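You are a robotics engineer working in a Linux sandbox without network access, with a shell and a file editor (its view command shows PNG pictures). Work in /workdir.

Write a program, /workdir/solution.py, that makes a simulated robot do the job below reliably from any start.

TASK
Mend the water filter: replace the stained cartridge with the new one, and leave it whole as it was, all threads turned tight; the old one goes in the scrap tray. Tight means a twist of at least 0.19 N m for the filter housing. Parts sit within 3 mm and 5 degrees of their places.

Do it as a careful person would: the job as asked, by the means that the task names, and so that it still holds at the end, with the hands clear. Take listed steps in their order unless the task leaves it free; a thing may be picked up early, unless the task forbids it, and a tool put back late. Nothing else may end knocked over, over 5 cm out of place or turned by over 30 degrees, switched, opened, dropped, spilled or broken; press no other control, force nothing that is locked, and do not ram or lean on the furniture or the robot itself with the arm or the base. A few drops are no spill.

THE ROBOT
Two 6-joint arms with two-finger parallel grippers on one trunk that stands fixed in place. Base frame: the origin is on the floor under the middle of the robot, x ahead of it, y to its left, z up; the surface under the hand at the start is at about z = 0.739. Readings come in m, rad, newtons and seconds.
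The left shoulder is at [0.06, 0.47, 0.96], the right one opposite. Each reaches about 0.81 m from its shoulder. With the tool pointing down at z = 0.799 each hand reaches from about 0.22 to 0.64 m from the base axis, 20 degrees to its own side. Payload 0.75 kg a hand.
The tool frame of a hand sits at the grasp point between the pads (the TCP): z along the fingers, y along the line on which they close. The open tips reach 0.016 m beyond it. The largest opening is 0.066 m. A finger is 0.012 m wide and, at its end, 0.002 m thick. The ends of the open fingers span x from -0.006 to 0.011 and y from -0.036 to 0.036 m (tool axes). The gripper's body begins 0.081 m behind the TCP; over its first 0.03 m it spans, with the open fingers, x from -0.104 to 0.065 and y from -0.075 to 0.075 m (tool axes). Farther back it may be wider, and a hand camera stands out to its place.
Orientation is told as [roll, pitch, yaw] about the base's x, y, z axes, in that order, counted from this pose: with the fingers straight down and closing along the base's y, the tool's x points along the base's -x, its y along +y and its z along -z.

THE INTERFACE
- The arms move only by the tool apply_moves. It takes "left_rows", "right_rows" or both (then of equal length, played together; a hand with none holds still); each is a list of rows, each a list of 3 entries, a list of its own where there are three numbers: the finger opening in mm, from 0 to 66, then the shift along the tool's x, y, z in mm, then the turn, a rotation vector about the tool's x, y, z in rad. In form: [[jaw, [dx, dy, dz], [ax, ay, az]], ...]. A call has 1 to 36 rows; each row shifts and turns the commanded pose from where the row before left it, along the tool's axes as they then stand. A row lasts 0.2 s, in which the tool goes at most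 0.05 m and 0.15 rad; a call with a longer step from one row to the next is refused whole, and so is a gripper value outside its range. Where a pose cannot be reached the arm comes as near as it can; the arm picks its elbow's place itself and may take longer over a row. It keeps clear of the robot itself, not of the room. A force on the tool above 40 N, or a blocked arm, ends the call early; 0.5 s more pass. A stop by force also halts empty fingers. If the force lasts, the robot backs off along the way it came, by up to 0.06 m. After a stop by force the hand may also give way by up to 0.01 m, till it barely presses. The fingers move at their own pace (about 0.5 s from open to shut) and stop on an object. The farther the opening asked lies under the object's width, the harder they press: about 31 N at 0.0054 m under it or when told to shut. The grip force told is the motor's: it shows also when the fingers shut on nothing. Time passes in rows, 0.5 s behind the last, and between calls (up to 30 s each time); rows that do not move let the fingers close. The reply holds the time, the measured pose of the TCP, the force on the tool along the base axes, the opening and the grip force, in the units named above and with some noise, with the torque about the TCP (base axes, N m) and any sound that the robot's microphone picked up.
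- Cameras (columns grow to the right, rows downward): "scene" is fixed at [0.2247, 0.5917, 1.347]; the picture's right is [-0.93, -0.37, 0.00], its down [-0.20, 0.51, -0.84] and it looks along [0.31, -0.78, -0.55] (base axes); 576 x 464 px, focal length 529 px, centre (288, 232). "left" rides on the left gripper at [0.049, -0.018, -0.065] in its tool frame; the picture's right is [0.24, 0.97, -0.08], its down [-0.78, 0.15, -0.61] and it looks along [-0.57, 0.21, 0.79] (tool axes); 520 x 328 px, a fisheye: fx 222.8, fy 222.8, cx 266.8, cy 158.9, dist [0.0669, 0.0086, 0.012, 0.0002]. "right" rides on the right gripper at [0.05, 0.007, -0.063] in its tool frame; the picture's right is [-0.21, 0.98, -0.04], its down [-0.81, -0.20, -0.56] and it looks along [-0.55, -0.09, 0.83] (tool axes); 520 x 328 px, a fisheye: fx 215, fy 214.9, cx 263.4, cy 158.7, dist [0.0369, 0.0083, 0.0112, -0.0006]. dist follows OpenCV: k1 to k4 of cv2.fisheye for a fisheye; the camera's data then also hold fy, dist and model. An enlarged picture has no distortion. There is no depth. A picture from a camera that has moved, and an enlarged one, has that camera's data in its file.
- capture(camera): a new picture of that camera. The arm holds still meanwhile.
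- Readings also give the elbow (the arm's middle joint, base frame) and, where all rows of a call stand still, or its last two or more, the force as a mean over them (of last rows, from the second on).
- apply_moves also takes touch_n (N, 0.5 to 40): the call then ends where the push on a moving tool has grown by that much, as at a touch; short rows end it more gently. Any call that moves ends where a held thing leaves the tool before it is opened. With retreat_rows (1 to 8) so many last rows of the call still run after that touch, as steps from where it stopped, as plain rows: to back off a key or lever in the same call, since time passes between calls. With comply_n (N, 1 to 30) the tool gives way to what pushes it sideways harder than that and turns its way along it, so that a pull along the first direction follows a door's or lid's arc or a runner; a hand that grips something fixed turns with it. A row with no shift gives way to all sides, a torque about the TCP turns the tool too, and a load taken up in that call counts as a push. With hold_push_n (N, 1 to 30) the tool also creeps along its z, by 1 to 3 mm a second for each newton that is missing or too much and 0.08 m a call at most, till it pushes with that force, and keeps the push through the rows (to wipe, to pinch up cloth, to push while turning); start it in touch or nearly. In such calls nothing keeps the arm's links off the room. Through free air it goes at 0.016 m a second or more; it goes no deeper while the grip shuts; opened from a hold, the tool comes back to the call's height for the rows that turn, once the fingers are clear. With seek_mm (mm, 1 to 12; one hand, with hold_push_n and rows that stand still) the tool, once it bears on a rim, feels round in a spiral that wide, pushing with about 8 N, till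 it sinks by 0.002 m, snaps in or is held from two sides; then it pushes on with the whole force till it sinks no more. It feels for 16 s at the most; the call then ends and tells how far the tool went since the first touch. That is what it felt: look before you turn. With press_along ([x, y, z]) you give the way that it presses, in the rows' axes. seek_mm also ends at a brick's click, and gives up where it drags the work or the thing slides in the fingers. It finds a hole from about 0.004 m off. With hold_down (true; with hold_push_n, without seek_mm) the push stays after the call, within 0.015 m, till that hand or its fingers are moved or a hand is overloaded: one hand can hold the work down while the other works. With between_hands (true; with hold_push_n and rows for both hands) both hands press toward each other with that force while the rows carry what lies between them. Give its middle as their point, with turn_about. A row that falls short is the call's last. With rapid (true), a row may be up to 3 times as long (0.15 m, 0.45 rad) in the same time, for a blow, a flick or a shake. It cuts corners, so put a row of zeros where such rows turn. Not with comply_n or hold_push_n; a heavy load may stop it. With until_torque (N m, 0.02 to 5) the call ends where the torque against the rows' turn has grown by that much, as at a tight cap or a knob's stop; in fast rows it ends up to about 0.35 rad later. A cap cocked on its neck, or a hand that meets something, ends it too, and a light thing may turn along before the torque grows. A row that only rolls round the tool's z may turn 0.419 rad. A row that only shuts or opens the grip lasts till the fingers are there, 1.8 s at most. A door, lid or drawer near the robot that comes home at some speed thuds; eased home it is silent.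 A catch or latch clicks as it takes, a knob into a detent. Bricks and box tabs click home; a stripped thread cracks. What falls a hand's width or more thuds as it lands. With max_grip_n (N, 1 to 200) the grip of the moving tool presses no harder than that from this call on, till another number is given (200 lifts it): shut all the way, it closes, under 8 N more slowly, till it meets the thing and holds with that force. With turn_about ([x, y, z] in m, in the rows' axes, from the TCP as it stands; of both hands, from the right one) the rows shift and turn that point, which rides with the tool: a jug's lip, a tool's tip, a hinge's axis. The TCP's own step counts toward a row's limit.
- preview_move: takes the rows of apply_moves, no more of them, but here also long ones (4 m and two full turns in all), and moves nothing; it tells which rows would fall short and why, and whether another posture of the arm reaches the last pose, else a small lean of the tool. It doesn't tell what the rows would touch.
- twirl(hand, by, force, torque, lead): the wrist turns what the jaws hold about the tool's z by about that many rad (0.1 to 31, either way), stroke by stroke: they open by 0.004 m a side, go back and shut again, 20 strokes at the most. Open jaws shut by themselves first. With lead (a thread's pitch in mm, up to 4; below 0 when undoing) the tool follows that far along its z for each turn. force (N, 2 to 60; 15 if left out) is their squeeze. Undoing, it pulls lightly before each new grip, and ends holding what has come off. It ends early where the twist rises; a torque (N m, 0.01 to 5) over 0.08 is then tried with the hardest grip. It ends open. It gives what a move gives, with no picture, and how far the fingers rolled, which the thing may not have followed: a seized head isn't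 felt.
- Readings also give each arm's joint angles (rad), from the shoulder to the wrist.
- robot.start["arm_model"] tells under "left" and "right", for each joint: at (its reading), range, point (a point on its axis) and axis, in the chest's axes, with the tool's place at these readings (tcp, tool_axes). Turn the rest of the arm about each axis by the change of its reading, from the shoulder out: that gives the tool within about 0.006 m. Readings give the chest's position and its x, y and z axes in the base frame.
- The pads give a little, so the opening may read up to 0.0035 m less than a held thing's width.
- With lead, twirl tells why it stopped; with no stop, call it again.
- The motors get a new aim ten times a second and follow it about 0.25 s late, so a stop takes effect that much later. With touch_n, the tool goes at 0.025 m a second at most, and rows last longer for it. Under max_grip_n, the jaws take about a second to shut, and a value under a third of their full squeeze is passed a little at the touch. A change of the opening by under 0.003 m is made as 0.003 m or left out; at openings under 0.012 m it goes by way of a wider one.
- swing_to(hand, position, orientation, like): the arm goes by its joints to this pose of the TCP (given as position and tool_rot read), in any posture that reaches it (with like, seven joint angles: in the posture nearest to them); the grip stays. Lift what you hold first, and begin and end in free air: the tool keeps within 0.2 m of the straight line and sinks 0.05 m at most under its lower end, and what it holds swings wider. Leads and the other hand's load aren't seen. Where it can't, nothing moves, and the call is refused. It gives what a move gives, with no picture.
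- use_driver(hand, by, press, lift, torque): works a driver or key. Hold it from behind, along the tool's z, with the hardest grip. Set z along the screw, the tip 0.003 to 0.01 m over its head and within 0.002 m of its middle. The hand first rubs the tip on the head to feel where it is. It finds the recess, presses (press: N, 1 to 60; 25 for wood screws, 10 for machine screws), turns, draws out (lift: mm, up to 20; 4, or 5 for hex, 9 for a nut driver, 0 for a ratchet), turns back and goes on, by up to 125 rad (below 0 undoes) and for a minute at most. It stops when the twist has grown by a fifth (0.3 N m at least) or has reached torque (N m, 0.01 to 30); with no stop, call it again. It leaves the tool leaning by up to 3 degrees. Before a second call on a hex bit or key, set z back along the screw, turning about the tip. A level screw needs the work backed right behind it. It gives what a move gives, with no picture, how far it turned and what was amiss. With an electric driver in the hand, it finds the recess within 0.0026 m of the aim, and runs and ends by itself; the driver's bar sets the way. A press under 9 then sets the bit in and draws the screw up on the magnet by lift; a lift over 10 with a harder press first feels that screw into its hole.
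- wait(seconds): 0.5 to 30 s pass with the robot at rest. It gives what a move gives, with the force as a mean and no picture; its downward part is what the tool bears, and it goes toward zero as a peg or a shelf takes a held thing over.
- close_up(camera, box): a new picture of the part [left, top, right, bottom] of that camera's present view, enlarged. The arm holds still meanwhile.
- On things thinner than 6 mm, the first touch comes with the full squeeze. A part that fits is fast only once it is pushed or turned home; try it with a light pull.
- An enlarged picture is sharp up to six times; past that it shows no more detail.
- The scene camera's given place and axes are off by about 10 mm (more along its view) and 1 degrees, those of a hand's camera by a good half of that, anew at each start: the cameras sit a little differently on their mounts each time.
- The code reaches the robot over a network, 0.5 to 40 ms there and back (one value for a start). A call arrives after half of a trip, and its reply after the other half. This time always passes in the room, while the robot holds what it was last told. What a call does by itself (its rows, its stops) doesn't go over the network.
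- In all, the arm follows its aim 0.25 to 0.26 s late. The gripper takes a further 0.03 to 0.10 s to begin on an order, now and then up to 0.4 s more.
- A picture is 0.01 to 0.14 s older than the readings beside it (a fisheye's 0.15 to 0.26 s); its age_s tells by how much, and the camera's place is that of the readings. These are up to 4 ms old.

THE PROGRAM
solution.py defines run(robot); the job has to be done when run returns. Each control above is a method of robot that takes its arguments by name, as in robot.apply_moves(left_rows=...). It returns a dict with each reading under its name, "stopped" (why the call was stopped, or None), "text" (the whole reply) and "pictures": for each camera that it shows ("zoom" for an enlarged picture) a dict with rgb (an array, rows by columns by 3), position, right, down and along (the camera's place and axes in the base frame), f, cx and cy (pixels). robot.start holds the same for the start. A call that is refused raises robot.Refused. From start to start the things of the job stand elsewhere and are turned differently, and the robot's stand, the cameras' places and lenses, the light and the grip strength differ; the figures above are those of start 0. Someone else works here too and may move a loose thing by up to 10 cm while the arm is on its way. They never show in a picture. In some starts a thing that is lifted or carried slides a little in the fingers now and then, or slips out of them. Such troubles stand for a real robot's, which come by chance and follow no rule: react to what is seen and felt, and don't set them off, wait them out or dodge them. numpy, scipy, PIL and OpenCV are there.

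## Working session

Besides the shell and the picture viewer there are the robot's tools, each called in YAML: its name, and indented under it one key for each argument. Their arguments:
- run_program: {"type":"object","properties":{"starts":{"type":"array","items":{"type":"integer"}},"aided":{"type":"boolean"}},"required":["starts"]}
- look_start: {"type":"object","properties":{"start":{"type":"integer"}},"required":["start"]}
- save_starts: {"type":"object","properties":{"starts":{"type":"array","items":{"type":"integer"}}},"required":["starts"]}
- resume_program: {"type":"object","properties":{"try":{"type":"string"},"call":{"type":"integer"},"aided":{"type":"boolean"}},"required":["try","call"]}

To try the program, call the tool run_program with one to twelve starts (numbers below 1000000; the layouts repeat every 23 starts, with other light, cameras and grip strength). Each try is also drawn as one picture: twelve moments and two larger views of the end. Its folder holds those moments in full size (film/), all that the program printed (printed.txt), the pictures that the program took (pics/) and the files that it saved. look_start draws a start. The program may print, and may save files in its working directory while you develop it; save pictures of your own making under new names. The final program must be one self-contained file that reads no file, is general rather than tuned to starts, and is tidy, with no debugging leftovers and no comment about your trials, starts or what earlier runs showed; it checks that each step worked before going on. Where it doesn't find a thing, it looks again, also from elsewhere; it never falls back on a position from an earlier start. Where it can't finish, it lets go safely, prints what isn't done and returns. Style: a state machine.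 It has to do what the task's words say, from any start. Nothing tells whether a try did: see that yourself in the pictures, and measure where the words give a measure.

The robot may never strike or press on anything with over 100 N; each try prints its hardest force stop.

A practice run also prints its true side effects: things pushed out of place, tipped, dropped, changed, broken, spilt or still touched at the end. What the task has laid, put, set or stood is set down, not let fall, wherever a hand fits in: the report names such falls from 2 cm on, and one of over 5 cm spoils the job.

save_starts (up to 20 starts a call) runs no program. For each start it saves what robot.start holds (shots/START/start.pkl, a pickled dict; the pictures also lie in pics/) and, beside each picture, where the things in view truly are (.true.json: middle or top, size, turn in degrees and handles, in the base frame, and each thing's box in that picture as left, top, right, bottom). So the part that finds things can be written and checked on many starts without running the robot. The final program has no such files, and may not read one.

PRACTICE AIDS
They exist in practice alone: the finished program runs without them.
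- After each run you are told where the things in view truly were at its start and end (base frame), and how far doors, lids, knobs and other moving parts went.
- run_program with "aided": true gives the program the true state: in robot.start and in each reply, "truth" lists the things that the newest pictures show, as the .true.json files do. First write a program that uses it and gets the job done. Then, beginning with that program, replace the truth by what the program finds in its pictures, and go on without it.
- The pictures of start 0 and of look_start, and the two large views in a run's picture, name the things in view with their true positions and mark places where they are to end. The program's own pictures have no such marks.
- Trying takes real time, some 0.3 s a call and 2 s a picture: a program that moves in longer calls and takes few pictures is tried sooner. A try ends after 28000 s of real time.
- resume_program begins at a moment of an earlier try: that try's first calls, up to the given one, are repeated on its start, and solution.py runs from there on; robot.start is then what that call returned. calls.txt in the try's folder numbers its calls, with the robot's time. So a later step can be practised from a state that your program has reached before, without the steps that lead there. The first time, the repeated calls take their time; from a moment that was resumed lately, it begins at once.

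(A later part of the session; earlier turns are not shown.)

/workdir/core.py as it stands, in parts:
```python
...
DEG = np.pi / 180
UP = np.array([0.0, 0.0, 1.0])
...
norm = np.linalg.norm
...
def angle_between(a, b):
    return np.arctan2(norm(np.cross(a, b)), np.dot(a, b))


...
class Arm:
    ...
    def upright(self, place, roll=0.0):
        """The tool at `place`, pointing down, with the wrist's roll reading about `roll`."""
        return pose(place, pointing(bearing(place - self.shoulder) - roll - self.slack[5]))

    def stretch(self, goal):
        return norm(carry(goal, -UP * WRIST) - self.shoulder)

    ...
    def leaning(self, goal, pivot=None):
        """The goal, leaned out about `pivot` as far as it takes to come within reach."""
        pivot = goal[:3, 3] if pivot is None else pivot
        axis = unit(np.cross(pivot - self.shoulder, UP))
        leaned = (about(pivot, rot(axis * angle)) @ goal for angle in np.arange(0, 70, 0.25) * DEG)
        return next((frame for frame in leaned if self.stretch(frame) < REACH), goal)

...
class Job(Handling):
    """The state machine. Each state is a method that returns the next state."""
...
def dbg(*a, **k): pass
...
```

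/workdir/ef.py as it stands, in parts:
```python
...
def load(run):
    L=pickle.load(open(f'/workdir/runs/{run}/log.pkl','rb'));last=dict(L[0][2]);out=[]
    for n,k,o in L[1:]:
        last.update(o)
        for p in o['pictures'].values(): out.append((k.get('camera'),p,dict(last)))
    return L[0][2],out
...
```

```bash
cd /workdir && grep -v "pic " runs/045_start12/dbg.txt | cut -c1-200 | head -170
```

```text
== survey 0.0
camera right 0.9477611940298507 [ 46.91   3.53 -73.38]
calibration worst 0.4495537113443932
calibration worst 0.5312754206006894
calibration worst 0.7856940928795887
calibration worst 0.8100143482747896
base [432.52  44.02 745.98] 1.0552201421005392 [-0.   -0.22  0.13  1.59 -0.66  0.58]
   true new cartridge [0.424, -0.122, 0.801] -37.0 0 [0.743, 0.858]
   true filter housing [0.437, 0.039, 0.848] -97.0 0 [0.779, 0.918]
   true stained cartridge [0.437, 0.039, 0.836] -97.0 0 [0.779, 0.893]
   true water filter [0.454, 0.1, 0.845] -97.0 0 [0.743, 0.947]
   true scrap tray [0.556, 0.314, 0.76] -95.0 0 [0.743, 0.777]

== survey_tray 24.2
camera left 0.9489613761765661 [ 44.17  -9.83 -59.28]
calibration worst 1.2898299382358782
left slack [-0.   -0.25  0.12  3.87  2.28  3.55] [419.47  28.41 748.57] 2.559787305335745
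tray [545.97 319.88 745.98] 86.8201675415039 (166.74288940429688, 128.02481079101562, np.True_)
   true centring cap [0.437, 0.039, 0.897] -97.0 0 [0.885, 0.909]

== unscrew 50.4
  grasp miss [ 15.06   7.42 -19.25] [-1.4   3.86 -0.42]
  grasp miss [1.7  0.43 0.7 ] [-0.23  0.07  0.34]
  grasp miss [-3.03 -0.61  5.12] [ 0.16 -0.36  0.15]
  grasp miss [ 2.41  2.64 -5.3 ] [-0.26  0.79  0.01]
  grasp miss [-0.17 -0.54 -0.88] [ 0.09 -0.19 -0.15]
stroke [0.77 0.06 0.23] 62.5
  !! call 64 79.0 ['stopped in row 3 (right hand): the torque grew by the amount asked; the commanded pose is now the measured one']
caught 2.582506349977418 [-0.16 -0.03  0.36]
  !! call 66 81.8 ['stopped in row 4 (right hand): the torque grew by the amount asked; the commanded pose is now the measured one']
caught 2.840852069964974 [ 0.07 -0.01  0.39]
   true filter housing [0.449, 0.038, 0.851] -139.0 0 [0.782, 0.921]
   true stained cartridge [0.449, 0.038, 0.836] -91.0 0 [0.779, 0.893]
   true water filter [0.459, 0.101, 0.845] -91.0 0 [0.743, 0.947]

== unscrew 100.2
  grasp miss [ 23.82  -3.53 -32.63] [-0.8   4.7  -1.54]
  grasp miss [-4.12 -1.08  4.48] [ 0.11 -0.56  0.31]
  grasp miss [ 1.77  0.58 -3.51] [-0.34  0.4   0.18]
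  grasp miss [0.11 0.23 0.58] [ 0.08 -0.28 -0.09]
stroke [0.49 0.36 3.09] 62.5
  !! call 87 130.4 ['stopped in row 30 (right hand): the torque grew by the amount asked; the commanded pose is now the measured one']
caught -0.7110529748540497 [-0.03  0.37  0.05]
   true filter housing [0.452, 0.032, 0.854] -171.0 0 [0.784, 0.924]
   true stained cartridge [0.452, 0.032, 0.836] -96.0 0 [0.779, 0.893]
   true water filter [0.467, 0.094, 0.845] -96.0 0 [0.743, 0.947]

== unscrew 141.2
  grasp miss [ 26.3    2.28 -28.28] [-1.9   6.51 -1.23]
  grasp miss [-3.65  0.3   5.85] [ 0.24 -0.57  0.73]
  grasp miss [ 1.07 -1.26 -0.09] [-0.23  0.06 -0.35]
  grasp miss [-0.46 -0.28  1.38] [ 0.12 -0.02  0.35]
stroke [0.62 0.25 5.9 ] 62.9
  !! call 107 170.9 ['stopped in row 29 (right hand): the torque grew by the amount asked; the commanded pose is now the measured one']
caught -0.5844206990711281 [-0.07  0.09  0.01]
  !! call 109 175.2 ['stopped in row 10 (right hand): the torque grew by the amount asked; the commanded pose is now the measured one']
caught -0.9817093071235923 [ 0.09 -0.06  0.01]
   true filter housing [0.459, 0.03, 0.855] 157.0 0 [0.786, 0.925]
   true stained cartridge [0.459, 0.03, 0.836] -85.0 0 [0.779, 0.893]
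   true water filter [0.471, 0.093, 0.845] -92.0 0 [0.743, 0.947]

== take_housing 185.3
  grasp miss [-13.68   7.57 -12.39] [ 0.   -3.2  -1.42]
  grasp miss [-0.29 -2.26  0.88] [ 0.39 -0.03  0.1 ]
  grasp miss [-0.6  -0.3  -0.64] [0.02 0.18 0.05]
tug 7.154915147086626 13.334018109576846 6.168970851168183 7
  lift [ 0.48 -2.9  34.71]
  lift [-4.02  2.25 48.13]
  lift [-0.5   1.2  54.28]
  lift [-3.4   0.92 79.38]
  lift [  0.58   1.87 107.46]
  lift [ -0.17   1.35 129.22]
   true filter housing [0.452, 0.02, 0.992] 157.0 10 [0.916, 1.067]
   true stained cartridge [0.458, 0.028, 0.836] -86.0 0 [0.779, 0.893]
   true water filter [0.471, 0.091, 0.845] -93.0 0 [0.743, 0.947]
   true centring cap [0.459, 0.028, 0.897] -34.0 0 [0.885, 0.909]

== park 233.6
stand (np.float64(14.116692541758841), array([ 524.14, -196.53,  877.25]), (array([ 0.6 ,  0.55,  1.44, -0.27,  0.89,  0.72]), np.float64(0.831231823110981)))
   true filter housing [0.525, -0.202, 0.813] 106.0 0 [0.743, 0.883]

== take_cap 254.8
  grasp miss [-12.11   1.33 -25.72] [ 0.03 -1.97 -1.17]
  grasp miss [2.58 0.08 2.82] [-0.03 -0.04  0.1 ]
  grasp miss [ 0.53  0.59 -1.09] [-0.07 -0.13  0.02]
  lift [ 2.99 -1.51  8.45]
   true centring cap [0.458, 0.031, 0.941] -33.0 3 [0.928, 0.954]

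== park 279.7
stand (np.float64(11.531235368254514), array([321.63, -16.67, 769.9 ]), (array([ 1.16,  0.77,  1.42, -0.43,  0.87,  1.4 ]), np.float64(0.8447141377720692)))
-1.2/0.1 1.2/0.9 1.7/1.0 -0.1/1.0 -0.1/1.0 0.7/1.1 0.1/0.7 2.3/3.8 4.7/3.8 7.2/6.8 tipped 161.40522525275702 [0. 0. 0.] [1.2 0.  1.7] 50.0
   true centring cap [0.321, -0.015, 0.755] -84.0 0 [0.743, 0.767]

== search 301.4
found centring cap standing on the table (array([317.78, -11.74, 754.96]), array([0., 0., 1.]))

== hand_over 327.0
  grasp miss [-19.79   0.31 -23.73] [-0.49 -3.64 -0.78]
  grasp miss [ 0.73 -1.05  0.73] [ 0.15 -0.36 -0.15]
held first [1.   0.59] [38 32]
  lift [ 0.44 -0.43  9.32]
   slid [-6.01  0.58  1.21]
   true stained cartridge [0.394, 0.072, 1.011] -44.0 49 [0.951, 1.071]

== scrap_old 392.4
lay 28.536160483180698 [-0. -0. -1.]
tray shift [-4.76 -0.07  0.  ]
lay 29.97077295314221 [-0. -0. -1.]
tray shift [ 3.5  -0.35  0.  ]
ends in tray [ 54.6   10.2   24.95 -58.1   10.22  24.65] [83.37 64.01 35.  ]
   true stained cartridge [0.544, 0.312, 0.768] -5.0 90 [0.74, 0.796]

== fit_new 422.7
  grasp miss [  1.92   0.89 -24.84] [-0.1   0.58 11.3 ]
  grasp miss [-1.67 -0.85  0.02] [ 0.38 -0.26 -0.4 ]
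  grasp miss [0.04 2.2  1.02] [0.1  0.34 0.12]
  grasp miss [-0.48 -0.84 -0.21] [-0.18 -0.25 -0.11]
  line up [ 7.41  6.33 37.56] [ 1.69 -1.28 -0.03] in hand [  2.81   0.66 104.23]
  line up [-0.54 -1.67 -5.49] [-0.29 -0.07  0.04] in hand [  2.91   0.84 104.81]
  line up [4.23 1.55 4.67] [ 0.02 -0.62  0.1 ] in hand [  2.84   0.68 104.82]
  line up [-0.12 -0.67 -0.87] [ 0.23 -0.09 -0.24] in hand [  2.9    0.75 104.83]
lowered [-0.62  0.26 11.84] 11.0
   slid [ 8.56 -0.03 -1.77]
lowered [-1.52 -0.15  9.89] 8.1
  lift [-1.46  0.1  10.04]
   slid [-4.45 -0.47  0.49]
  line up [ -0.92  -1.11 -12.26] [-0.25  0.31 -0.01] in hand [  5.97   0.13 104.52]
  !! call 331 488.0 ['stopped in row 4 (right hand): the force on the tool passed its limit at 40 N (the readings are from after the stop); the commanded pose is now the measured one']
Trouble the right arm was stopped: stopped in row 4 (right hand): the force on the tool passed its limit at 40 N (the readings are from after the stop); the commanded pose is now the measured one
   true new cartridge [0.446, 0.014, 0.847] -28.0 8 [0.787, 0.907]
   true water filter [0.466, 0.082, 0.845] -96.0 0 [0.743, 0.947]

== recover 488.0

== fit_new 490.5
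  lift [-0.46  0.33 22.63]
  line up [ 1.74  2.44 27.61] [ 1.12 -1.   -0.1 ] in hand [  3.46   0.67 104.36]
  line up [ 3.73  2.56 10.92] [ 0.67 -0.97 -0.08] in hand [  3.5    0.53 104.69]
  line up [ 0.24  1.34 -1.26] [0.08 0.02 0.26] in hand [  3.55   0.69 104.72]
  line up [-1.47  1.41  0.28] [0.15 0.41 0.03] in hand [  3.57   0.72 104.7 ]
  line up [-1.14 -5.05 -2.74] [-0.54  0.21 -0.14] in hand [  3.53   0.78 104.43]
  line up [1.18 3.78 2.72] [ 0.48 -0.32  0.04] in hand [  3.52   0.68 105.  ]
  line up [ 1.38 -1.35 -0.65] [-0.13 -0.17 -0.18] in hand [  3.59   0.56 104.81]
lowered [-0.64  0.16 10.5 ] 7.4
2.1/4.6 4.0/3.7 4.8/13.4 6.6/12.9 8.1/9.5 9.1/9.4 9.0/12.5 9.9/11.9 10.2/8.5 held first [1. 0.] [39 25]
   slid [ 7.12 -1.27 -0.88]
lowered [-0.9   1.35  1.67] 4.1
seated [ 2.04 -2.32  1.82]
   true new cartridge [0.447, 0.017, 0.837] -27.0 2 [0.779, 0.895]
   true water filter [0.465, 0.08, 0.845] -97.0 0 [0.743, 0.947]

== fit_cap 543.9
  grasp miss [ -0.57  -3.87 -30.33] [ 0.56  0.36 -0.22]
  grasp miss [-0.16  0.46 -2.09] [ 0.1  -0.12 -0.37]
  line up [-11.18   3.09  35.7 ] [ 1.01  2.86 -0.05] in hand [ 0.71  0.07 22.61]
  line up [ 1.65 -1.78 -0.67] [-0.09 -0.36  0.2 ] in hand [ 0.8   0.07 22.45]
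held first [0.   0.42] [ 0 95]
Trouble the centring cap is not seen in the hand
   true centring cap [0.448, 0.016, 0.911] 163.0 13 [0.891, 0.93]

== recover 576.4

== fit_cap 579.0
held first [0.  0.5] [ 0 96]
held first [0.  0.6] [ 0 94]
held first [0.  0.6] [ 0 94]
  line up [-4.33  1.83 34.41] [-0.29  3.18 -0.07] in hand [ 1.72  0.13 22.18]
held first [0.   0.52] [ 0 95]
  line up [-1.58 -0.01  6.14] [ 0.59  0.28 -0.08] in hand [ 1.7   0.09 22.59]
```

View /workdir/runs/045_start12/film.png

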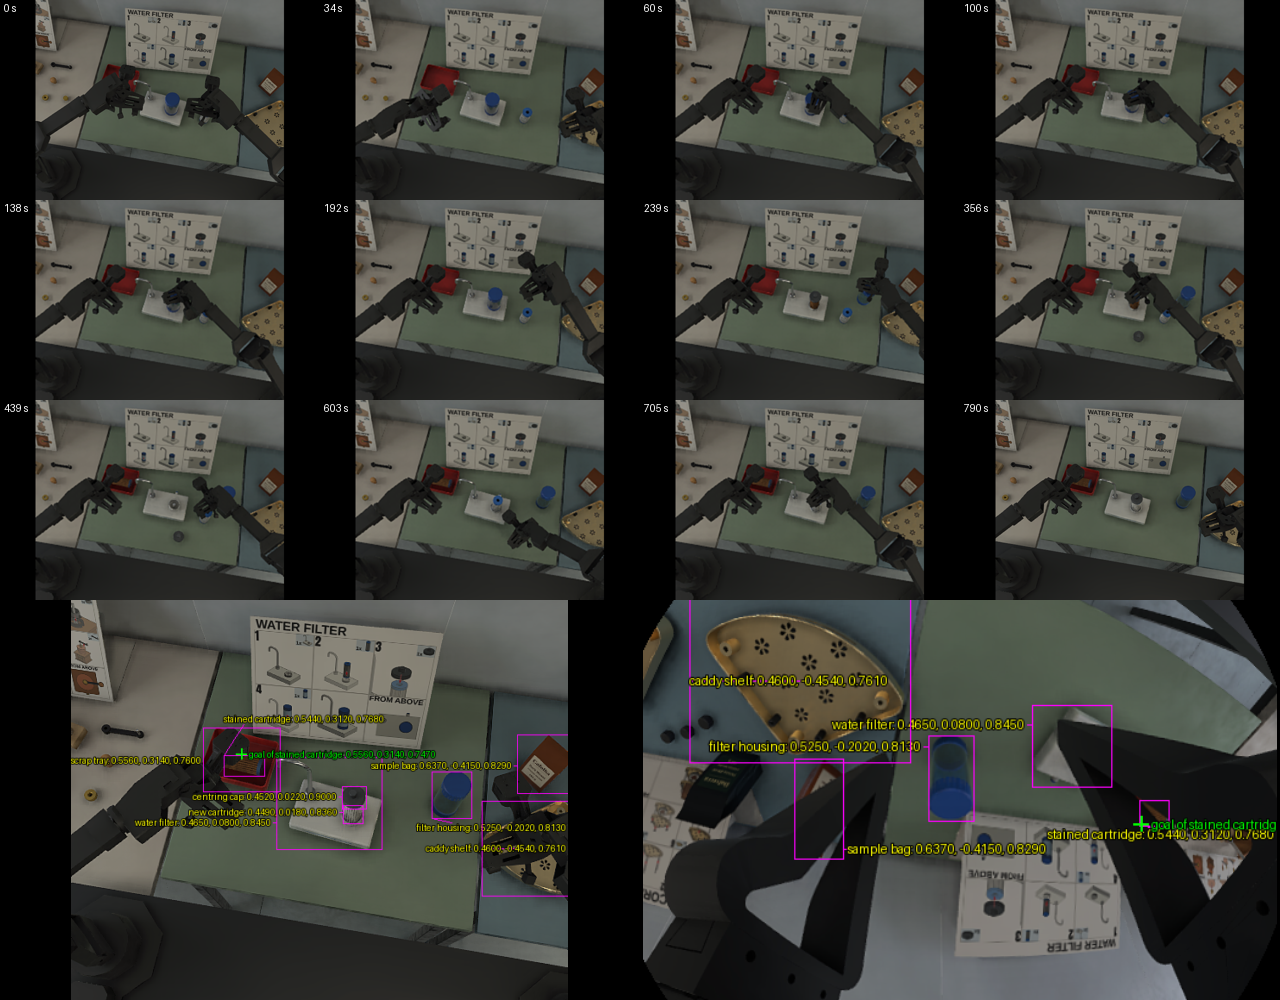

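```bash
cd /workdir && cat > t14.py <<'F'
import pickle,glob,re,sys
from core import *
np.set_printoptions(precision=1,suppress=True)
class R: pass
for d in sorted(glob.glob('runs/043_*')+glob.glob('runs/045_*'),key=lambda d:int(d.split('start')[1])%23):
    log=pickle.load(open(d+'/log.pkl','rb')); r=R(); r.start=log[0][2]
    j=Job(r)
    l=[x for x in open(d+'/dbg.txt') if x.startswith('base ')][0]
    v=[float(x) for x in re.findall(r'-?\d+\.\d*',l)]
    b=np.array(v[:3]); size=v[3]; a=j.right
    out=[]
    for h in (130,153,175,195,280):
        g=a.upright(b+UP*h*size); out.append((a.stretch(g),angle_between(a.leaning(g)[:3,2],-UP)/DEG))
    print(int(d.split('start')[1])%23,b,a.shoulder,round(norm((b-a.shoulder)[:2])),np.array(out).T.ravel())
print(a.pivots, a.limits)
F
python t14.py; grep -h "truly, at the start" -r runs/044_*/ 2>/dev/null | head -2
```

```text
0 [ 454.4 -143.2  732.8] [  59.8 -470.1  960. ] 513 [522.7 527.7 533.4 539.3 571.5   0.    0.    0.    0.    0. ]
1 [471.2 -81.2 739.8] [  59.9 -470.1  960.2] 566 [577.1 582.2 587.9 593.7 625.5   0.    0.    0.    0.    9.5]
2 [ 454.9 -119.7  741.6] [  60.  -470.1  959.8] 528 [539.5 544.6 550.3 556.3 588.2   0.    0.    0.    0.    0. ]
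3 [ 363.6 -127.1  729.6] [  59.9 -470.1  960.1] 458 [468.9 474.4 480.6 487.  522.1   0.    0.    0.    0.    0. ]
4 [ 426.1 -125.1  728.8] [  60.1 -470.   959.9] 503 [515.8 522.1 529.2 536.6 576.8   0.    0.    0.    0.    0. ]
5 [386.  -85.5 726.2] [  60.1 -469.8  960. ] 504 [515.3 521.1 527.8 534.7 572.4   0.    0.    0.    0.    0. ]
6 [465.  -97.8 729.7] [  60. -470.  960.] 550 [559.2 563.8 569.  574.5 604.8   0.    0.    0.    0.    3.3]
7 [ 414.9 -116.4  732.3] [  60.  -469.9  960.3] 501 [510.7 515.5 521.  526.8 558.1   0.    0.    0.    0.    0. ]
8 [424.9 -69.8 729.3] [  59.9 -470.   959.9] 542 [549.5 553.6 558.3 563.2 590.5   0.    0.    0.    0.    0. ]
9 [ 448.4 -134.7  735.3] [  60.  -470.1  960.2] 513 [524.1 529.2 535.1 541.1 574.    0.    0.    0.    0.    0. ]
10 [435.4 -66.3 752.5] [  60.2 -469.9  959.9] 551 [567.3 573.8 581.  588.3 627.    0.    0.    0.    0.   10.2]
11 [419.6 -90.9 729.9] [  60. -470.  960.] 523 [532.4 537.4 543.  548.9 581.2   0.    0.    0.    0.    0. ]
12 [432.5  44.  746. ] [  60.1 -470.   960.1] 635 [646.6 651.7 657.3 663.1 694.3  15.   16.5  18.2  20.   29.2]
16 [505.6 -92.1 742.5] [  59.9 -470.1  960. ] 584 [596.7 602.1 608.1 614.3 647.8   0.5   2.3   4.    5.8  16. ]
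18 [439.9 -53.2 735.6] [  60.  -469.8  960.1] 564 [572.3 576.4 581.  585.9 612.5   0.    0.    0.    0.    5.5]
21 [490.7 -77.4 740.4] [  60.  -469.7  960.1] 583 [595.2 600.8 607.1 613.5 648.5   0.3   1.8   3.8   5.8  16.5]
[[  60.  -469.7  912.1]
 [  60.  -469.7  960.1]
 [ 140.  -369.2 1237.7]
 [ 264.7 -212.9 1234.1]
 [ 327.  -134.7 1232.3]
 [ 325.8 -135.8 1127.6]] [[-3.1 -1.8  0.  -3.1 -1.8 -3.1]
 [ 3.1  1.2  3.1  3.1  2.2  3.1]]
```

```bash
cd /workdir && grep -v "pic " runs/045_start16/dbg.txt | cut -c1-160 | sed -n 18,200p | grep -v "grasp miss\|true new\|true stained"
```

```text
left slack [-0.    0.1  -0.56  2.73 -0.68 -2.09] [ 486.31 -101.08  743.95] 1.266090577916805
tray [567.18 202.02 742.51] 95.19442892074585 (170.2071990966797, 113.35076141357422, np.True_)
   true centring cap [0.491, -0.088, 0.892] -82.0 0 [0.88, 0.904]

== unscrew 48.8
stroke [-0.86 -1.14  1.02] 61.400000000000006
   true filter housing [0.489, -0.09, 0.847] -125.0 0 [0.777, 0.916]
   true water filter [0.49, -0.026, 0.841] -83.0 0 [0.739, 0.942]

== unscrew 86.6
stroke [-0.76 -1.57  3.72] 60.900000000000006
   true filter housing [0.487, -0.091, 0.849] -170.0 0 [0.78, 0.919]
   true water filter [0.489, -0.028, 0.841] -84.0 0 [0.739, 0.942]

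== unscrew 132.0
stroke [-0.92 -1.81  6.46] 60.900000000000006
   true filter housing [0.487, -0.091, 0.851] 147.0 0 [0.781, 0.92]
   true water filter [0.49, -0.028, 0.841] -84.0 0 [0.739, 0.942]

== take_housing 162.8
tug 5.960732626258164 13.975623732465692 8.385898078876494 4
  lift [-2.42  2.36 34.71]
  lift [-2.72  4.48 39.62]
  lift [-2.51  5.42 61.98]
  lift [-2.41  3.31 86.88]
  lift [ -1.51   1.72 106.69]
  lift [ -3.4   -1.13 125.08]
   true filter housing [0.476, -0.097, 0.989] 146.0 9 [0.914, 1.064]
   true centring cap [0.487, -0.09, 0.892] -58.0 0 [0.88, 0.904]

== park 214.4
spot housing [ 534.   -220.    742.51]
   true filter housing [0.519, -0.216, 0.808] 134.0 0 [0.739, 0.878]

== take_cap 235.7
Trouble the centring cap is not in the right hand
   true centring cap [0.484, -0.085, 0.893] -60.0 3 [0.879, 0.906]

== recover 250.2
dropped centring cap foot [  0.03   1.01 139.82]
   true centring cap [0.488, -0.092, 0.892] -61.0 0 [0.88, 0.904]

== search 257.1
found centring cap on the filter (array([502.85, -96.32, 888.53]), array([0., 0., 1.]))

== take_cap 264.3
  lift [ 2.69 -1.99 11.95]
   true centring cap [0.488, -0.091, 0.929] -62.0 3 [0.916, 0.942]

== park 288.4
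spot centring cap [ 438.   -340.    742.51]
   slid [-0.17  0.03  3.93]
   true centring cap [0.423, -0.334, 0.751] -83.0 0 [0.739, 0.763]

== hand_over 310.6
  lift [ 0.18  0.64 19.33]
held first [0.96 0.19] [45 21]
   slid [7.14 0.11 0.44]

== scrap_old 355.1
lay 28.75763855703998 [ 0.   -0.01 -1.  ]
tray shift [-1.66 -3.67  0.  ]
lay 29.98644846841202 [ 0.   -0.01 -1.  ]
tray shift [3.48 2.17 0.  ]
ends in tray [ 53.03   5.93  23.33 -60.21   7.34  22.72] [85.1  56.68 35.  ]

== fit_new 385.3
  line up [ 2.52  2.19 37.39] [ 1.46 -1.95 -0.23] in hand [  0.24   0.36 102.95]
  line up [-1.73 -1.39 -4.67] [-0.25  0.4   0.24] in hand [ -0.39   0.4  102.83]
  line up [2.13 1.51 2.17] [ 0.33 -0.37 -0.13] in hand [ -0.33   0.42 102.83]
  line up [-2.33 -1.25 -2.42] [-0.51  0.61 -0.09] in hand [ -0.37   0.46 102.81]
  line up [ 0.42 -0.68  0.57] [ 0.21 -0.14  0.43] in hand [ -0.28   0.42 102.81]
3.2/-0.9 4.0/1.0 4.7/-0.6 4.8/3.0 6.4/2.5 7.6/3.2 7.0/3.2 7.4/11.1 held first [1. 0.] [42 25]
   slid [ 4.64  0.2  -0.03]
lowered [ 0.65 -0.39  0.93] 1.9
seated [0.84 0.34 0.68]

== fit_cap 441.6
  line up [ 1.31  0.59 31.68] [-0.13 -2.74 -0.15] in hand [ 0.46  0.18 22.01]
  line up [ 0.6  -1.72 -3.44] [0.11 0.37 0.16] in hand [ 0.56  0.18 24.32]
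  line up [ 2.12 -0.29  2.41] [ 0.02 -0.32  0.04] in hand [ 0.6   0.19 24.33]
  line up [-1.73  0.27 -0.67] [0.06 0.27 0.08] in hand [ 0.58  0.19 24.28]
  !! call 352 482.3 ['stopped in row 8 (right hand): the held thing left the tool; the commanded pose is now the measured one']
Trouble the right arm was stopped: stopped in row 8 (right hand): the held thing left the tool; the commanded pose is now the measured one
   true centring cap [0.488, -0.092, 0.892] -63.0 0 [0.88, 0.904]

== recover 482.3
dropped centring cap foot [  1.83  -0.81 156.36]
   true centring cap [0.487, -0.091, 0.892] -63.0 0 [0.88, 0.904]

== search 488.5
found centring cap on the filter (array([502.04, -95.4 , 888.77]), array([-0.,  0.,  1.]))

== fit_cap 495.2
seated [0.35 0.18 0.13]

== fit_housing 497.4
  line up [ 4.25  4.54 40.22] [ 1.34 -3.52  0.51] in hand [ -0.4    0.05 128.48]
  line up [-1.67 -4.22 -5.77] [-0.48  0.79 -0.52] in hand [ -0.37   0.02 128.44]
  line up [ 0.04  0.88 -0.08] [ 0.08 -0.15  0.21] in hand [ -0.28  -0.05 128.44]
lowered [-3.53  5.76 96.02] 7.9
lowered [-1.51  2.35 15.37] 2.3
  line up [-3.13 -1.84 -3.71] [-0.07  1.22 -0.  ] in hand [  0.05   0.13 128.39]
   slid [ 3.75  0.42 -0.07]
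  line up [-0.64 -1.26 -4.6 ] [ 0.42  0.42 -0.06] in hand [  3.8    0.55 128.33]
  line up [-1.67 -0.88  0.42] [ 0.06  0.39 -0.23] in hand [  3.71   0.57 128.34]
  line up [ 2.48 -0.61  2.07] [-0.11 -0.32  0.  ] in hand [  3.82   0.48 128.31]
  line up [-0.59 -0.17 -3.04] [-0.05  0.1  -0.01] in hand [  3.97   0.48 128.3 ]
lowered [-1.68  1.26 13.  ] 0.8
  line up [-1.03  0.32 -6.15] [ 0.08  0.57 -0.07] in hand [  7.75   0.68 128.08]
  line up [-3.88 -2.32 -4.32] [-0.42  0.88 -0.08] in hand [  6.86   0.7  128.15]
  line up [3.04 1.35 1.16] [ 0.4  -0.71  0.18] in hand [  6.88   0.71 128.16]
  line up [-0.34 -0.13  6.27] [-0.07 -0.12 -0.11] in hand [  6.73   0.73 128.18]
  line up [ 0.31  0.6  -0.3 ] [ 0.14 -0.03 -0.1 ] in hand [  6.81   0.89 128.18]
lowered [1.93 0.04 4.11] 1.9
screw False 2.841096110480798 [-7.2 -8.4  1.1] [-0.17  0.24  0.05]
   true filter housing [0.489, -0.092, 0.849] -21.0 0 [0.78, 0.919]
   true water filter [0.49, -0.028, 0.841] -83.0 0 [0.739, 0.942]
   true centring cap [0.487, -0.088, 0.892] -56.0 1 [0.879, 0.905]

== screw_on 596.3
stroke [-2.16 -0.46  7.18] 61.800000000000004
screw False 2.839771348820485 [-8.3 -7.5 -3.4] [-0.11 -0.26  0.06]
stroke [-2.5  -0.47  4.58] 60.699999999999996
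  !! call 496 670.2 ['stopped in row 36 (right hand): the torque grew by the amount asked; the commanded pose is now the measured one']
screw True 2.1243972814110297 [-0.6 -1.7  3.2] [ 0.01  0.49 -0.22]
   true filter housing [0.484, -0.095, 0.844] 86.0 0 [0.775, 0.913]
   true water filter [0.488, -0.031, 0.841] -86.0 0 [0.739, 0.942]
```

```bash
cd /workdir && grep -n "^def \|^class \|    def " src/c_vision.py && sed -n '/^def free_table/,/^def [a-z_]*(/p' src/c_vision.py && sed -n '/^def within/,/^def [a-z_]*(/p' src/c_vision.py; ls runs/045_start12/ov | grep _m; cat injsol.py movsol.py | head -60
```

```text
8:def within(polygon, pixels, margin):
16:class Fit:
19:    def __init__(self, frame, shares, counts):
22:    def good(self, share=0.6, count=8):
27:    def support(self):
31:class View:
34:    def __init__(self, picture, camera=None):
45:    def layer(self, colour, blur=0.8):
51:    def tint(self, colour):
55:    def pixels(self, points):
59:    def at_height(self, point, height):
64:    def shows(self, pixels, covers=()):
71:    def sample(layer, pixels):
74:    def outline(self, shape, frame, covers=(), gap=4.0):
96:    def edges(self, colour, pixels, normals, reach):
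110:    def contrast(self, shape, frames, covers=()):
121:    def slide(self, shape, frame, reach, covers=()):
130:    def refine(self, shape, frame, covers=(), reaches=FAR, shift=20.0, tilt=4 * DEG):
135:        def moved(change):
139:        def measure(change, reach):
159:    def plan(self, layer, height, area, step):
167:    def discs(self, colour, radius, height, area, most=5):
191:def fit_ends(view, top, foot, frame, lean=8 * DEG):
201:def around(frame, reach):
207:def best_of(fits, share=0.6, count=8):
211:def find_filter(view, shape, size, floor, area):
228:def find_moved(view, shape, frame, covers=()):
235:def lying_guesses(view, radius, length, band, height, area, step=3.0, most=5):
258:def housing_bands(view, frame):
270:def looks_grey(view, frame):
276:def looks_hollow(view, frame):
283:def free_table(view, base, size, area, step=3.0):
303:def find_tray(view, floor, area, step=2.0):
def free_table(view, base, size, area, step=3.0):
    """The visible points of the area, and how far inside the bare table each lies (below 0: outside)."""
    layers = [view.plan(cv2.GaussianBlur(view.rgb[..., k], (0, 0), 1.0), base[2, 3], area, step) for k in range(3)]
    _, seen, points = layers[0]
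    shade = cv2.GaussianBlur(np.log(np.dstack([layer[0] for layer in layers]) + 8), (0, 0), 0.8)
    tint = shade - shade.mean(2, keepdims=True)
    gap = beside_block(carry(inv(base), points) / size)
    beside = seen & (gap > 10) & (gap < 50)
    steep = norm(np.gradient(shade, axis=(0, 1)), axis=0).max(2) > 0.04
    bare = seen & (gap > 0) & ~steep & (norm(tint - np.median(tint[beside], 0), axis=2) < 0.12)
    bare = cv2.medianBlur(bare.astype(np.uint8), 3)
    labels = cv2.connectedComponents(bare, connectivity=4)[1]
    table = (labels > 0) & (np.bincount(labels[beside], minlength=labels.max() + 1)[labels] > 25)
    inside, outside = (cv2.distanceTransform(np.pad(mask, 1).astype(np.uint8), cv2.DIST_L2, 5)[1:-1, 1:-1]
                       for mask in (table, seen & ~table))
    dbg_img(np.clip(128 + (inside - outside) * 5, 0, 255)[::-1, ::-1]) #D
    picked = seen[::4, ::4]
    return points[::4, ::4][picked], step * (inside - outside)[::4, ::4][picked]


def find_tray(view, floor, area, step=2.0):
def within(polygon, pixels, margin):
    """Which pixels lie in the convex hull of `polygon`, widened by `margin`."""
    hull = cv2.convexHull(polygon.astype(np.float32))[:, 0].astype(float)
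    sides = np.roll(hull, -1, 0) - hull
    normals = sides[:, ::-1] * (1, -1) / (norm(sides, axis=1)[:, None] + 1e-9)
    return (pixels @ normals.T - (hull * normals).sum(1) < margin).all(1)


class Fit:
    """A fitted pose; for each piece, its visible outline points and the share of them on an edge."""

    def __init__(self, frame, shares, counts):
        self.pose, self.shares, self.counts = frame, np.array(shares), np.array(counts)

    def good(self, share=0.6, count=8):
        """Whether enough is in sight, and each piece that is in plain sight fits."""
        judged = self.counts >= count
        return bool(self.counts[judged].sum() >= 2 * count and self.shares[judged].min() >= share)

    def support(self):
        return self.shares @ self.counts


class View:
    """An undistorted picture, its camera's pose, and the things that hide parts of it."""

    def __init__(self, picture, camera=None):
        self.rgb = np.asarray(picture["rgb"], np.float32)
        self.focal = picture["f"]
        self.centre = np.array([picture["cx"], picture["cy"]]) - 0.5
        if camera is None:
            axes = np.array([picture["right"], picture["down"], picture["along"]]).T
            camera = pose(1000 * np.array(picture["position"]), rot(rotvec(axes)))
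        self.camera = camera
        self.covers = []
        self._layers = {}

    def layer(self, colour, blur=0.8):
        if (colour, blur) not in self._layers:
            mixed = self.rgb @ np.array(COLOURS[colour], np.float32)
            self._layers[colour, blur] = cv2.GaussianBlur(mixed, (0, 0), blur)
        return self._layers[colour, blur]

    def tint(self, colour):
        """A colour's layer, whatever the brightness."""
        return self.layer(colour) / (15 - 3 * self.layer("dark"))

    def pixels(self, points):
        local = (points - self.camera[:3, 3]) @ self.camera[:3, :3]
        return self.centre + self.focal * local[..., :2] / np.maximum(local[..., 2:], 5.0)

    def at_height(self, point, height):
        """Where the line of sight through the point has this height."""
        eye = self.camera[:3, 3]
        return eye + (point - eye) * (height - eye[2]) / (point[2] - eye[2])

    def shows(self, pixels, covers=()):
        seen = ((pixels > 4) & (pixels < np.array(self.rgb.shape[1::-1]) - 5)).all(1)
        for polygon in itertools.chain(self.covers, covers):
            seen &= ~within(polygon, pixels, 4)
        return seen

    @staticmethod
    def sample(layer, pixels):
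        return map_coordinates(layer, [pixels[..., 1], pixels[..., 0]], order=1, mode="nearest")

    def outline(self, shape, frame, covers=(), gap=4.0):
        """For each piece, the visible points of its outline and their outward normals."""
        drawn = [self.pixels(carry(frame, piece.corners)) for piece in shape]
        result = []
        for rank, (piece, corners) in enumerate(zip(shape, drawn)):
            starts = cv2.convexHull(corners.astype(np.float32), returnPoints=False).ravel()
            ends = np.roll(starts, -1)
            sides = corners[ends] - corners[starts]
            lengths = norm(sides, axis=1) + 1e-9
            run = np.r_[0, np.cumsum(lengths)]
            step = np.clip(gap, run[-1] / 600, run[-1] / 48)
            along = np.arange(step / 2, run[-1], step)
            k = np.searchsorted(run, along) - 1
            part = ((along - run[k]) / lengths[k])[:, None]
            points = piece.corners[starts[k]] * (1 - part) + piece.corners[ends[k]] * part
            normals = sides[k, ::-1] * (1, -1) / lengths[k, None]
            in_front = [np.concatenate(drawn[:rank])] if rank else []
            keep = self.shows(self.pixels(carry(frame, points)), [*covers, *in_front])
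            keep &= piece.crisp[starts[k]] | piece.crisp[ends[k]]
            result.append((points[keep], normals[keep]))
        return result

    def edges(self, colour, pixels, normals, reach):
        """How far along each normal the colour ends, and whether it clearly does."""
        steps = np.arange(-reach - 2, reach + 2.01, 0.5)
        across = np.array([-1.5, 0, 1.5])[:, None] * (normals[:, ::-1] * (-1, 1))[:, None, None]
        probes = pixels[:, None, None] + steps[:, None, None] * normals[:, None, None] + across
        profile = self.sample(self.layer(colour), probes).mean(2)
        drop = profile[:, :-6] - profile[:, 6:]
        rows = np.arange(len(pixels))
        k = np.clip(drop.argmax(1), 1, drop.shape[1] - 2)
        before, peak, after = drop[rows, k - 1], drop[rows, k], drop[rows, k + 1]
        clear = (peak > 4) & (peak >= before) & (peak >= after)
        shift = 0.25 * (before - after) / np.minimum(before - 2 * peak + after, -1e-6)
        return np.where(clear, steps[k + 3] + shift, 0.0), clear

    def contrast(self, shape, frames, covers=()):
        """How well the outline meets edges at each of many poses near the first one."""
        frames = np.asarray(frames)
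        total = np.zeros(len(frames))
        for piece, (points, normals) in zip(shape, self.outline(shape, frames[0], covers)):
            moved = points @ frames[:, :3, :3].transpose(0, 2, 1) + frames[:, None, :3, 3]
            pixels, layer = self.pixels(moved), self.layer(piece.colour, 1.5)
            drop = self.sample(layer, pixels - 2.5 * normals) - self.sample(layer, pixels + 2.5 * normals)
            total += np.clip(drop, 0, 12).sum(1) / (len(points) + 8)
        return total

    def slide(self, shape, frame, reach, covers=()):
        """The pose, shifted across the line of sight by up to `reach`, that fits best."""
        sight = carry(frame, corners_of(shape).mean(0)) - self.camera[:3, 3]
        axes = swing(UP, unit(sight) * np.sign(sight[2]))
        count = min(int(reach / (2.5 * norm(sight) / self.focal)) + 1, 25)
        grid = np.linspace(-reach, reach, 2 * count + 1)
        frames = [frame] + [pose(axes @ (x, y, 0)) @ frame for x in grid for y in grid]
        return frames[self.contrast(shape, frames, covers).argmax()]

    def refine(self, shape, frame, covers=(), reaches=FAR, shift=20.0, tilt=4 * DEG):
        """Draws the outline onto the nearest edges; `shift` and `tilt` tell how far to trust `frame`."""
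        pivot = carry(frame, corners_of(shape).mean(0))
        spread = np.r_[np.ones(3) * shift, np.ones(3) * tilt]

        def moved(change):
            change = change * spread
            return pose(change[:3]) @ about(pivot, rot(change[3:])) @ frame

        def measure(change, reach):
            found = []
            for piece, (points, normals) in zip(shape, self.outline(shape, moved(change), covers)):
                pixels = self.pixels(carry(moved(change), points))
                found.append((points, normals, pixels, *self.edges(piece.colour, pixels, normals, reach)))
            return found

        change = np.zeros(6)
        for reach in reaches:
            points, normals, pixels, offsets, clear = map(np.concatenate, zip(*measure(change, reach)))
            for _ in range(3):
                misses = np.array([((self.pixels(carry(moved(change + nudge), points)) - pixels) * normals).sum(1)
                                   - offsets for nudge in np.r_[np.zeros((1, 6)), 1e-4 * np.eye(6)]])
                slopes = (misses[1:] - misses[0]) / 1e-4
                weights = clear / (1 + (5 * misses[0] / reach) ** 2) / (0.4 * reach) ** 2
                change = change - np.linalg.solve((slopes * weights) @ slopes.T + np.eye(6),
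                                                  (slopes * weights) @ misses[0] + change)
        hits = [clear & (abs(offsets) < 1.0) for *_, offsets, clear in measure(change, 3)]
        return Fit(moved(change), [hit.sum() / max(len(hit), 1) for hit in hits], [len(hit) for hit in hits])

    def plan(self, layer, height, area, step):
        """A layer as seen from straight above, had all of it the given height."""
        xs, ys = np.arange(area[0], area[1], step), np.arange(area[2], area[3], step)
        points = np.stack([*np.meshgrid(xs, ys, indexing="ij"), np.full((len(xs), len(ys)), height)], -1)
        pixels = self.pixels(points)
        seen = self.shows(pixels.reshape(-1, 2)).reshape(pixels.shape[:2])
        return self.sample(layer, pixels), seen, points

    def discs(self, colour, radius, height, area, most=5):
        """The likeliest middles of level discs of about this radius and height."""
        step = radius / 12
        level, seen, points = self.plan(self.layer(colour), height, area, step)
        slopes = np.array(np.gradient(cv2.GaussianBlur(level, (0, 0), 0.8)))
        slopes = slopes * seen / (norm(slopes, axis=0) + 3)
        offsets = np.mgrid[-18:19, -18:19]
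        distance = norm(offsets, axis=0) + 1e-9
        radii = np.arange(10.0, 15.1, 0.5)
        scores = []
        for r in radii:
            ring = np.exp(-(distance - r) ** 2)
            scores.append(-sum(cv2.filter2D(slope, -1, ring * offset / distance / ring.sum(),
                                            borderType=cv2.BORDER_CONSTANT)
                               for slope, offset in zip(slopes, offsets)))
        best, which = np.max(scores, 0), np.argmax(scores, 0)
        eye, found = self.camera[:3, 3], []
        while len(found) < most and best.max() > 0.2:
            at = np.unravel_index(best.argmax(), best.shape)
            found.append(eye + (points[at] - eye) * 12 / radii[which[at]])
            best[norm(points - points[at], axis=2) < 0.6 * radius] = 0
        return found


def fit_ends(view, top, foot, frame, lean=8 * DEG):
006_m.jpg
027_m.jpg
040_m.jpg
import sys; sys.path.insert(0,'/workdir')
import devrun, inject
PLAN=dict(drops=[('new',1,40,130,16),('new',1,60,160,-16),('cap',1,60,250,40),('cap',2,60,250,-40)],until='fit_housing')
def run(robot): devrun.go(robot,inject.body(PLAN))
import sys; sys.path.insert(0,'/workdir')
import devrun, core, numpy as np, functools
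from core import *
def body(rb):
    rng=np.random.default_rng(int(np.asarray(rb.start['pictures']['scene']['rgb']).sum()))
    J=core.Job(rb)
    def shift(frame,part=None,turn=0.0):
        for _ in range(200):
            d=heading(rng.uniform(0,6.3))*rng.uniform(40,100); p=frame[:3,3]+d
            if part is None: break
            k=norm(J.ground[:,:2]-p[:2],axis=1).argmin(); b=J.obstacles(part); b=b[b[:,2]>J.floor+60]
            if J.room[k]>20 and (not len(b) or norm(b[:,:2]-p[:2],axis=1).min()>120): break
        core.dbg('SHIFT',d); print('SHIFT',part and part.name,d.round())
        return pose(d)@frame@pose(axes=rot(UP*rng.uniform(-turn,turn)))
    def hook(name,act):
        f=getattr(J,name); done=[]
        @functools.wraps(f)
        def g():
            if not done: done.append(1); act()
            return f()
        setattr(J,name,g)
    def part(p):
        def a():
            if p.place==STANDING: p.pose=shift(p.pose,p)
        return a
    hook(rng.choice(['unscrew','take_cap','hand_over','fit_cap','fit_housing']),lambda: setattr(J,'base',shift(J.base,None,.2)))
    hook('scrap_old',lambda: setattr(J,'tray',shift(J.tray,None,.3)))
    hook('fit_new',part(J.new)); hook('fit_cap',part(J.cap)); hook('fit_housing',part(J.housing))
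    J.run()
def run(robot): devrun.go(robot,body)
```

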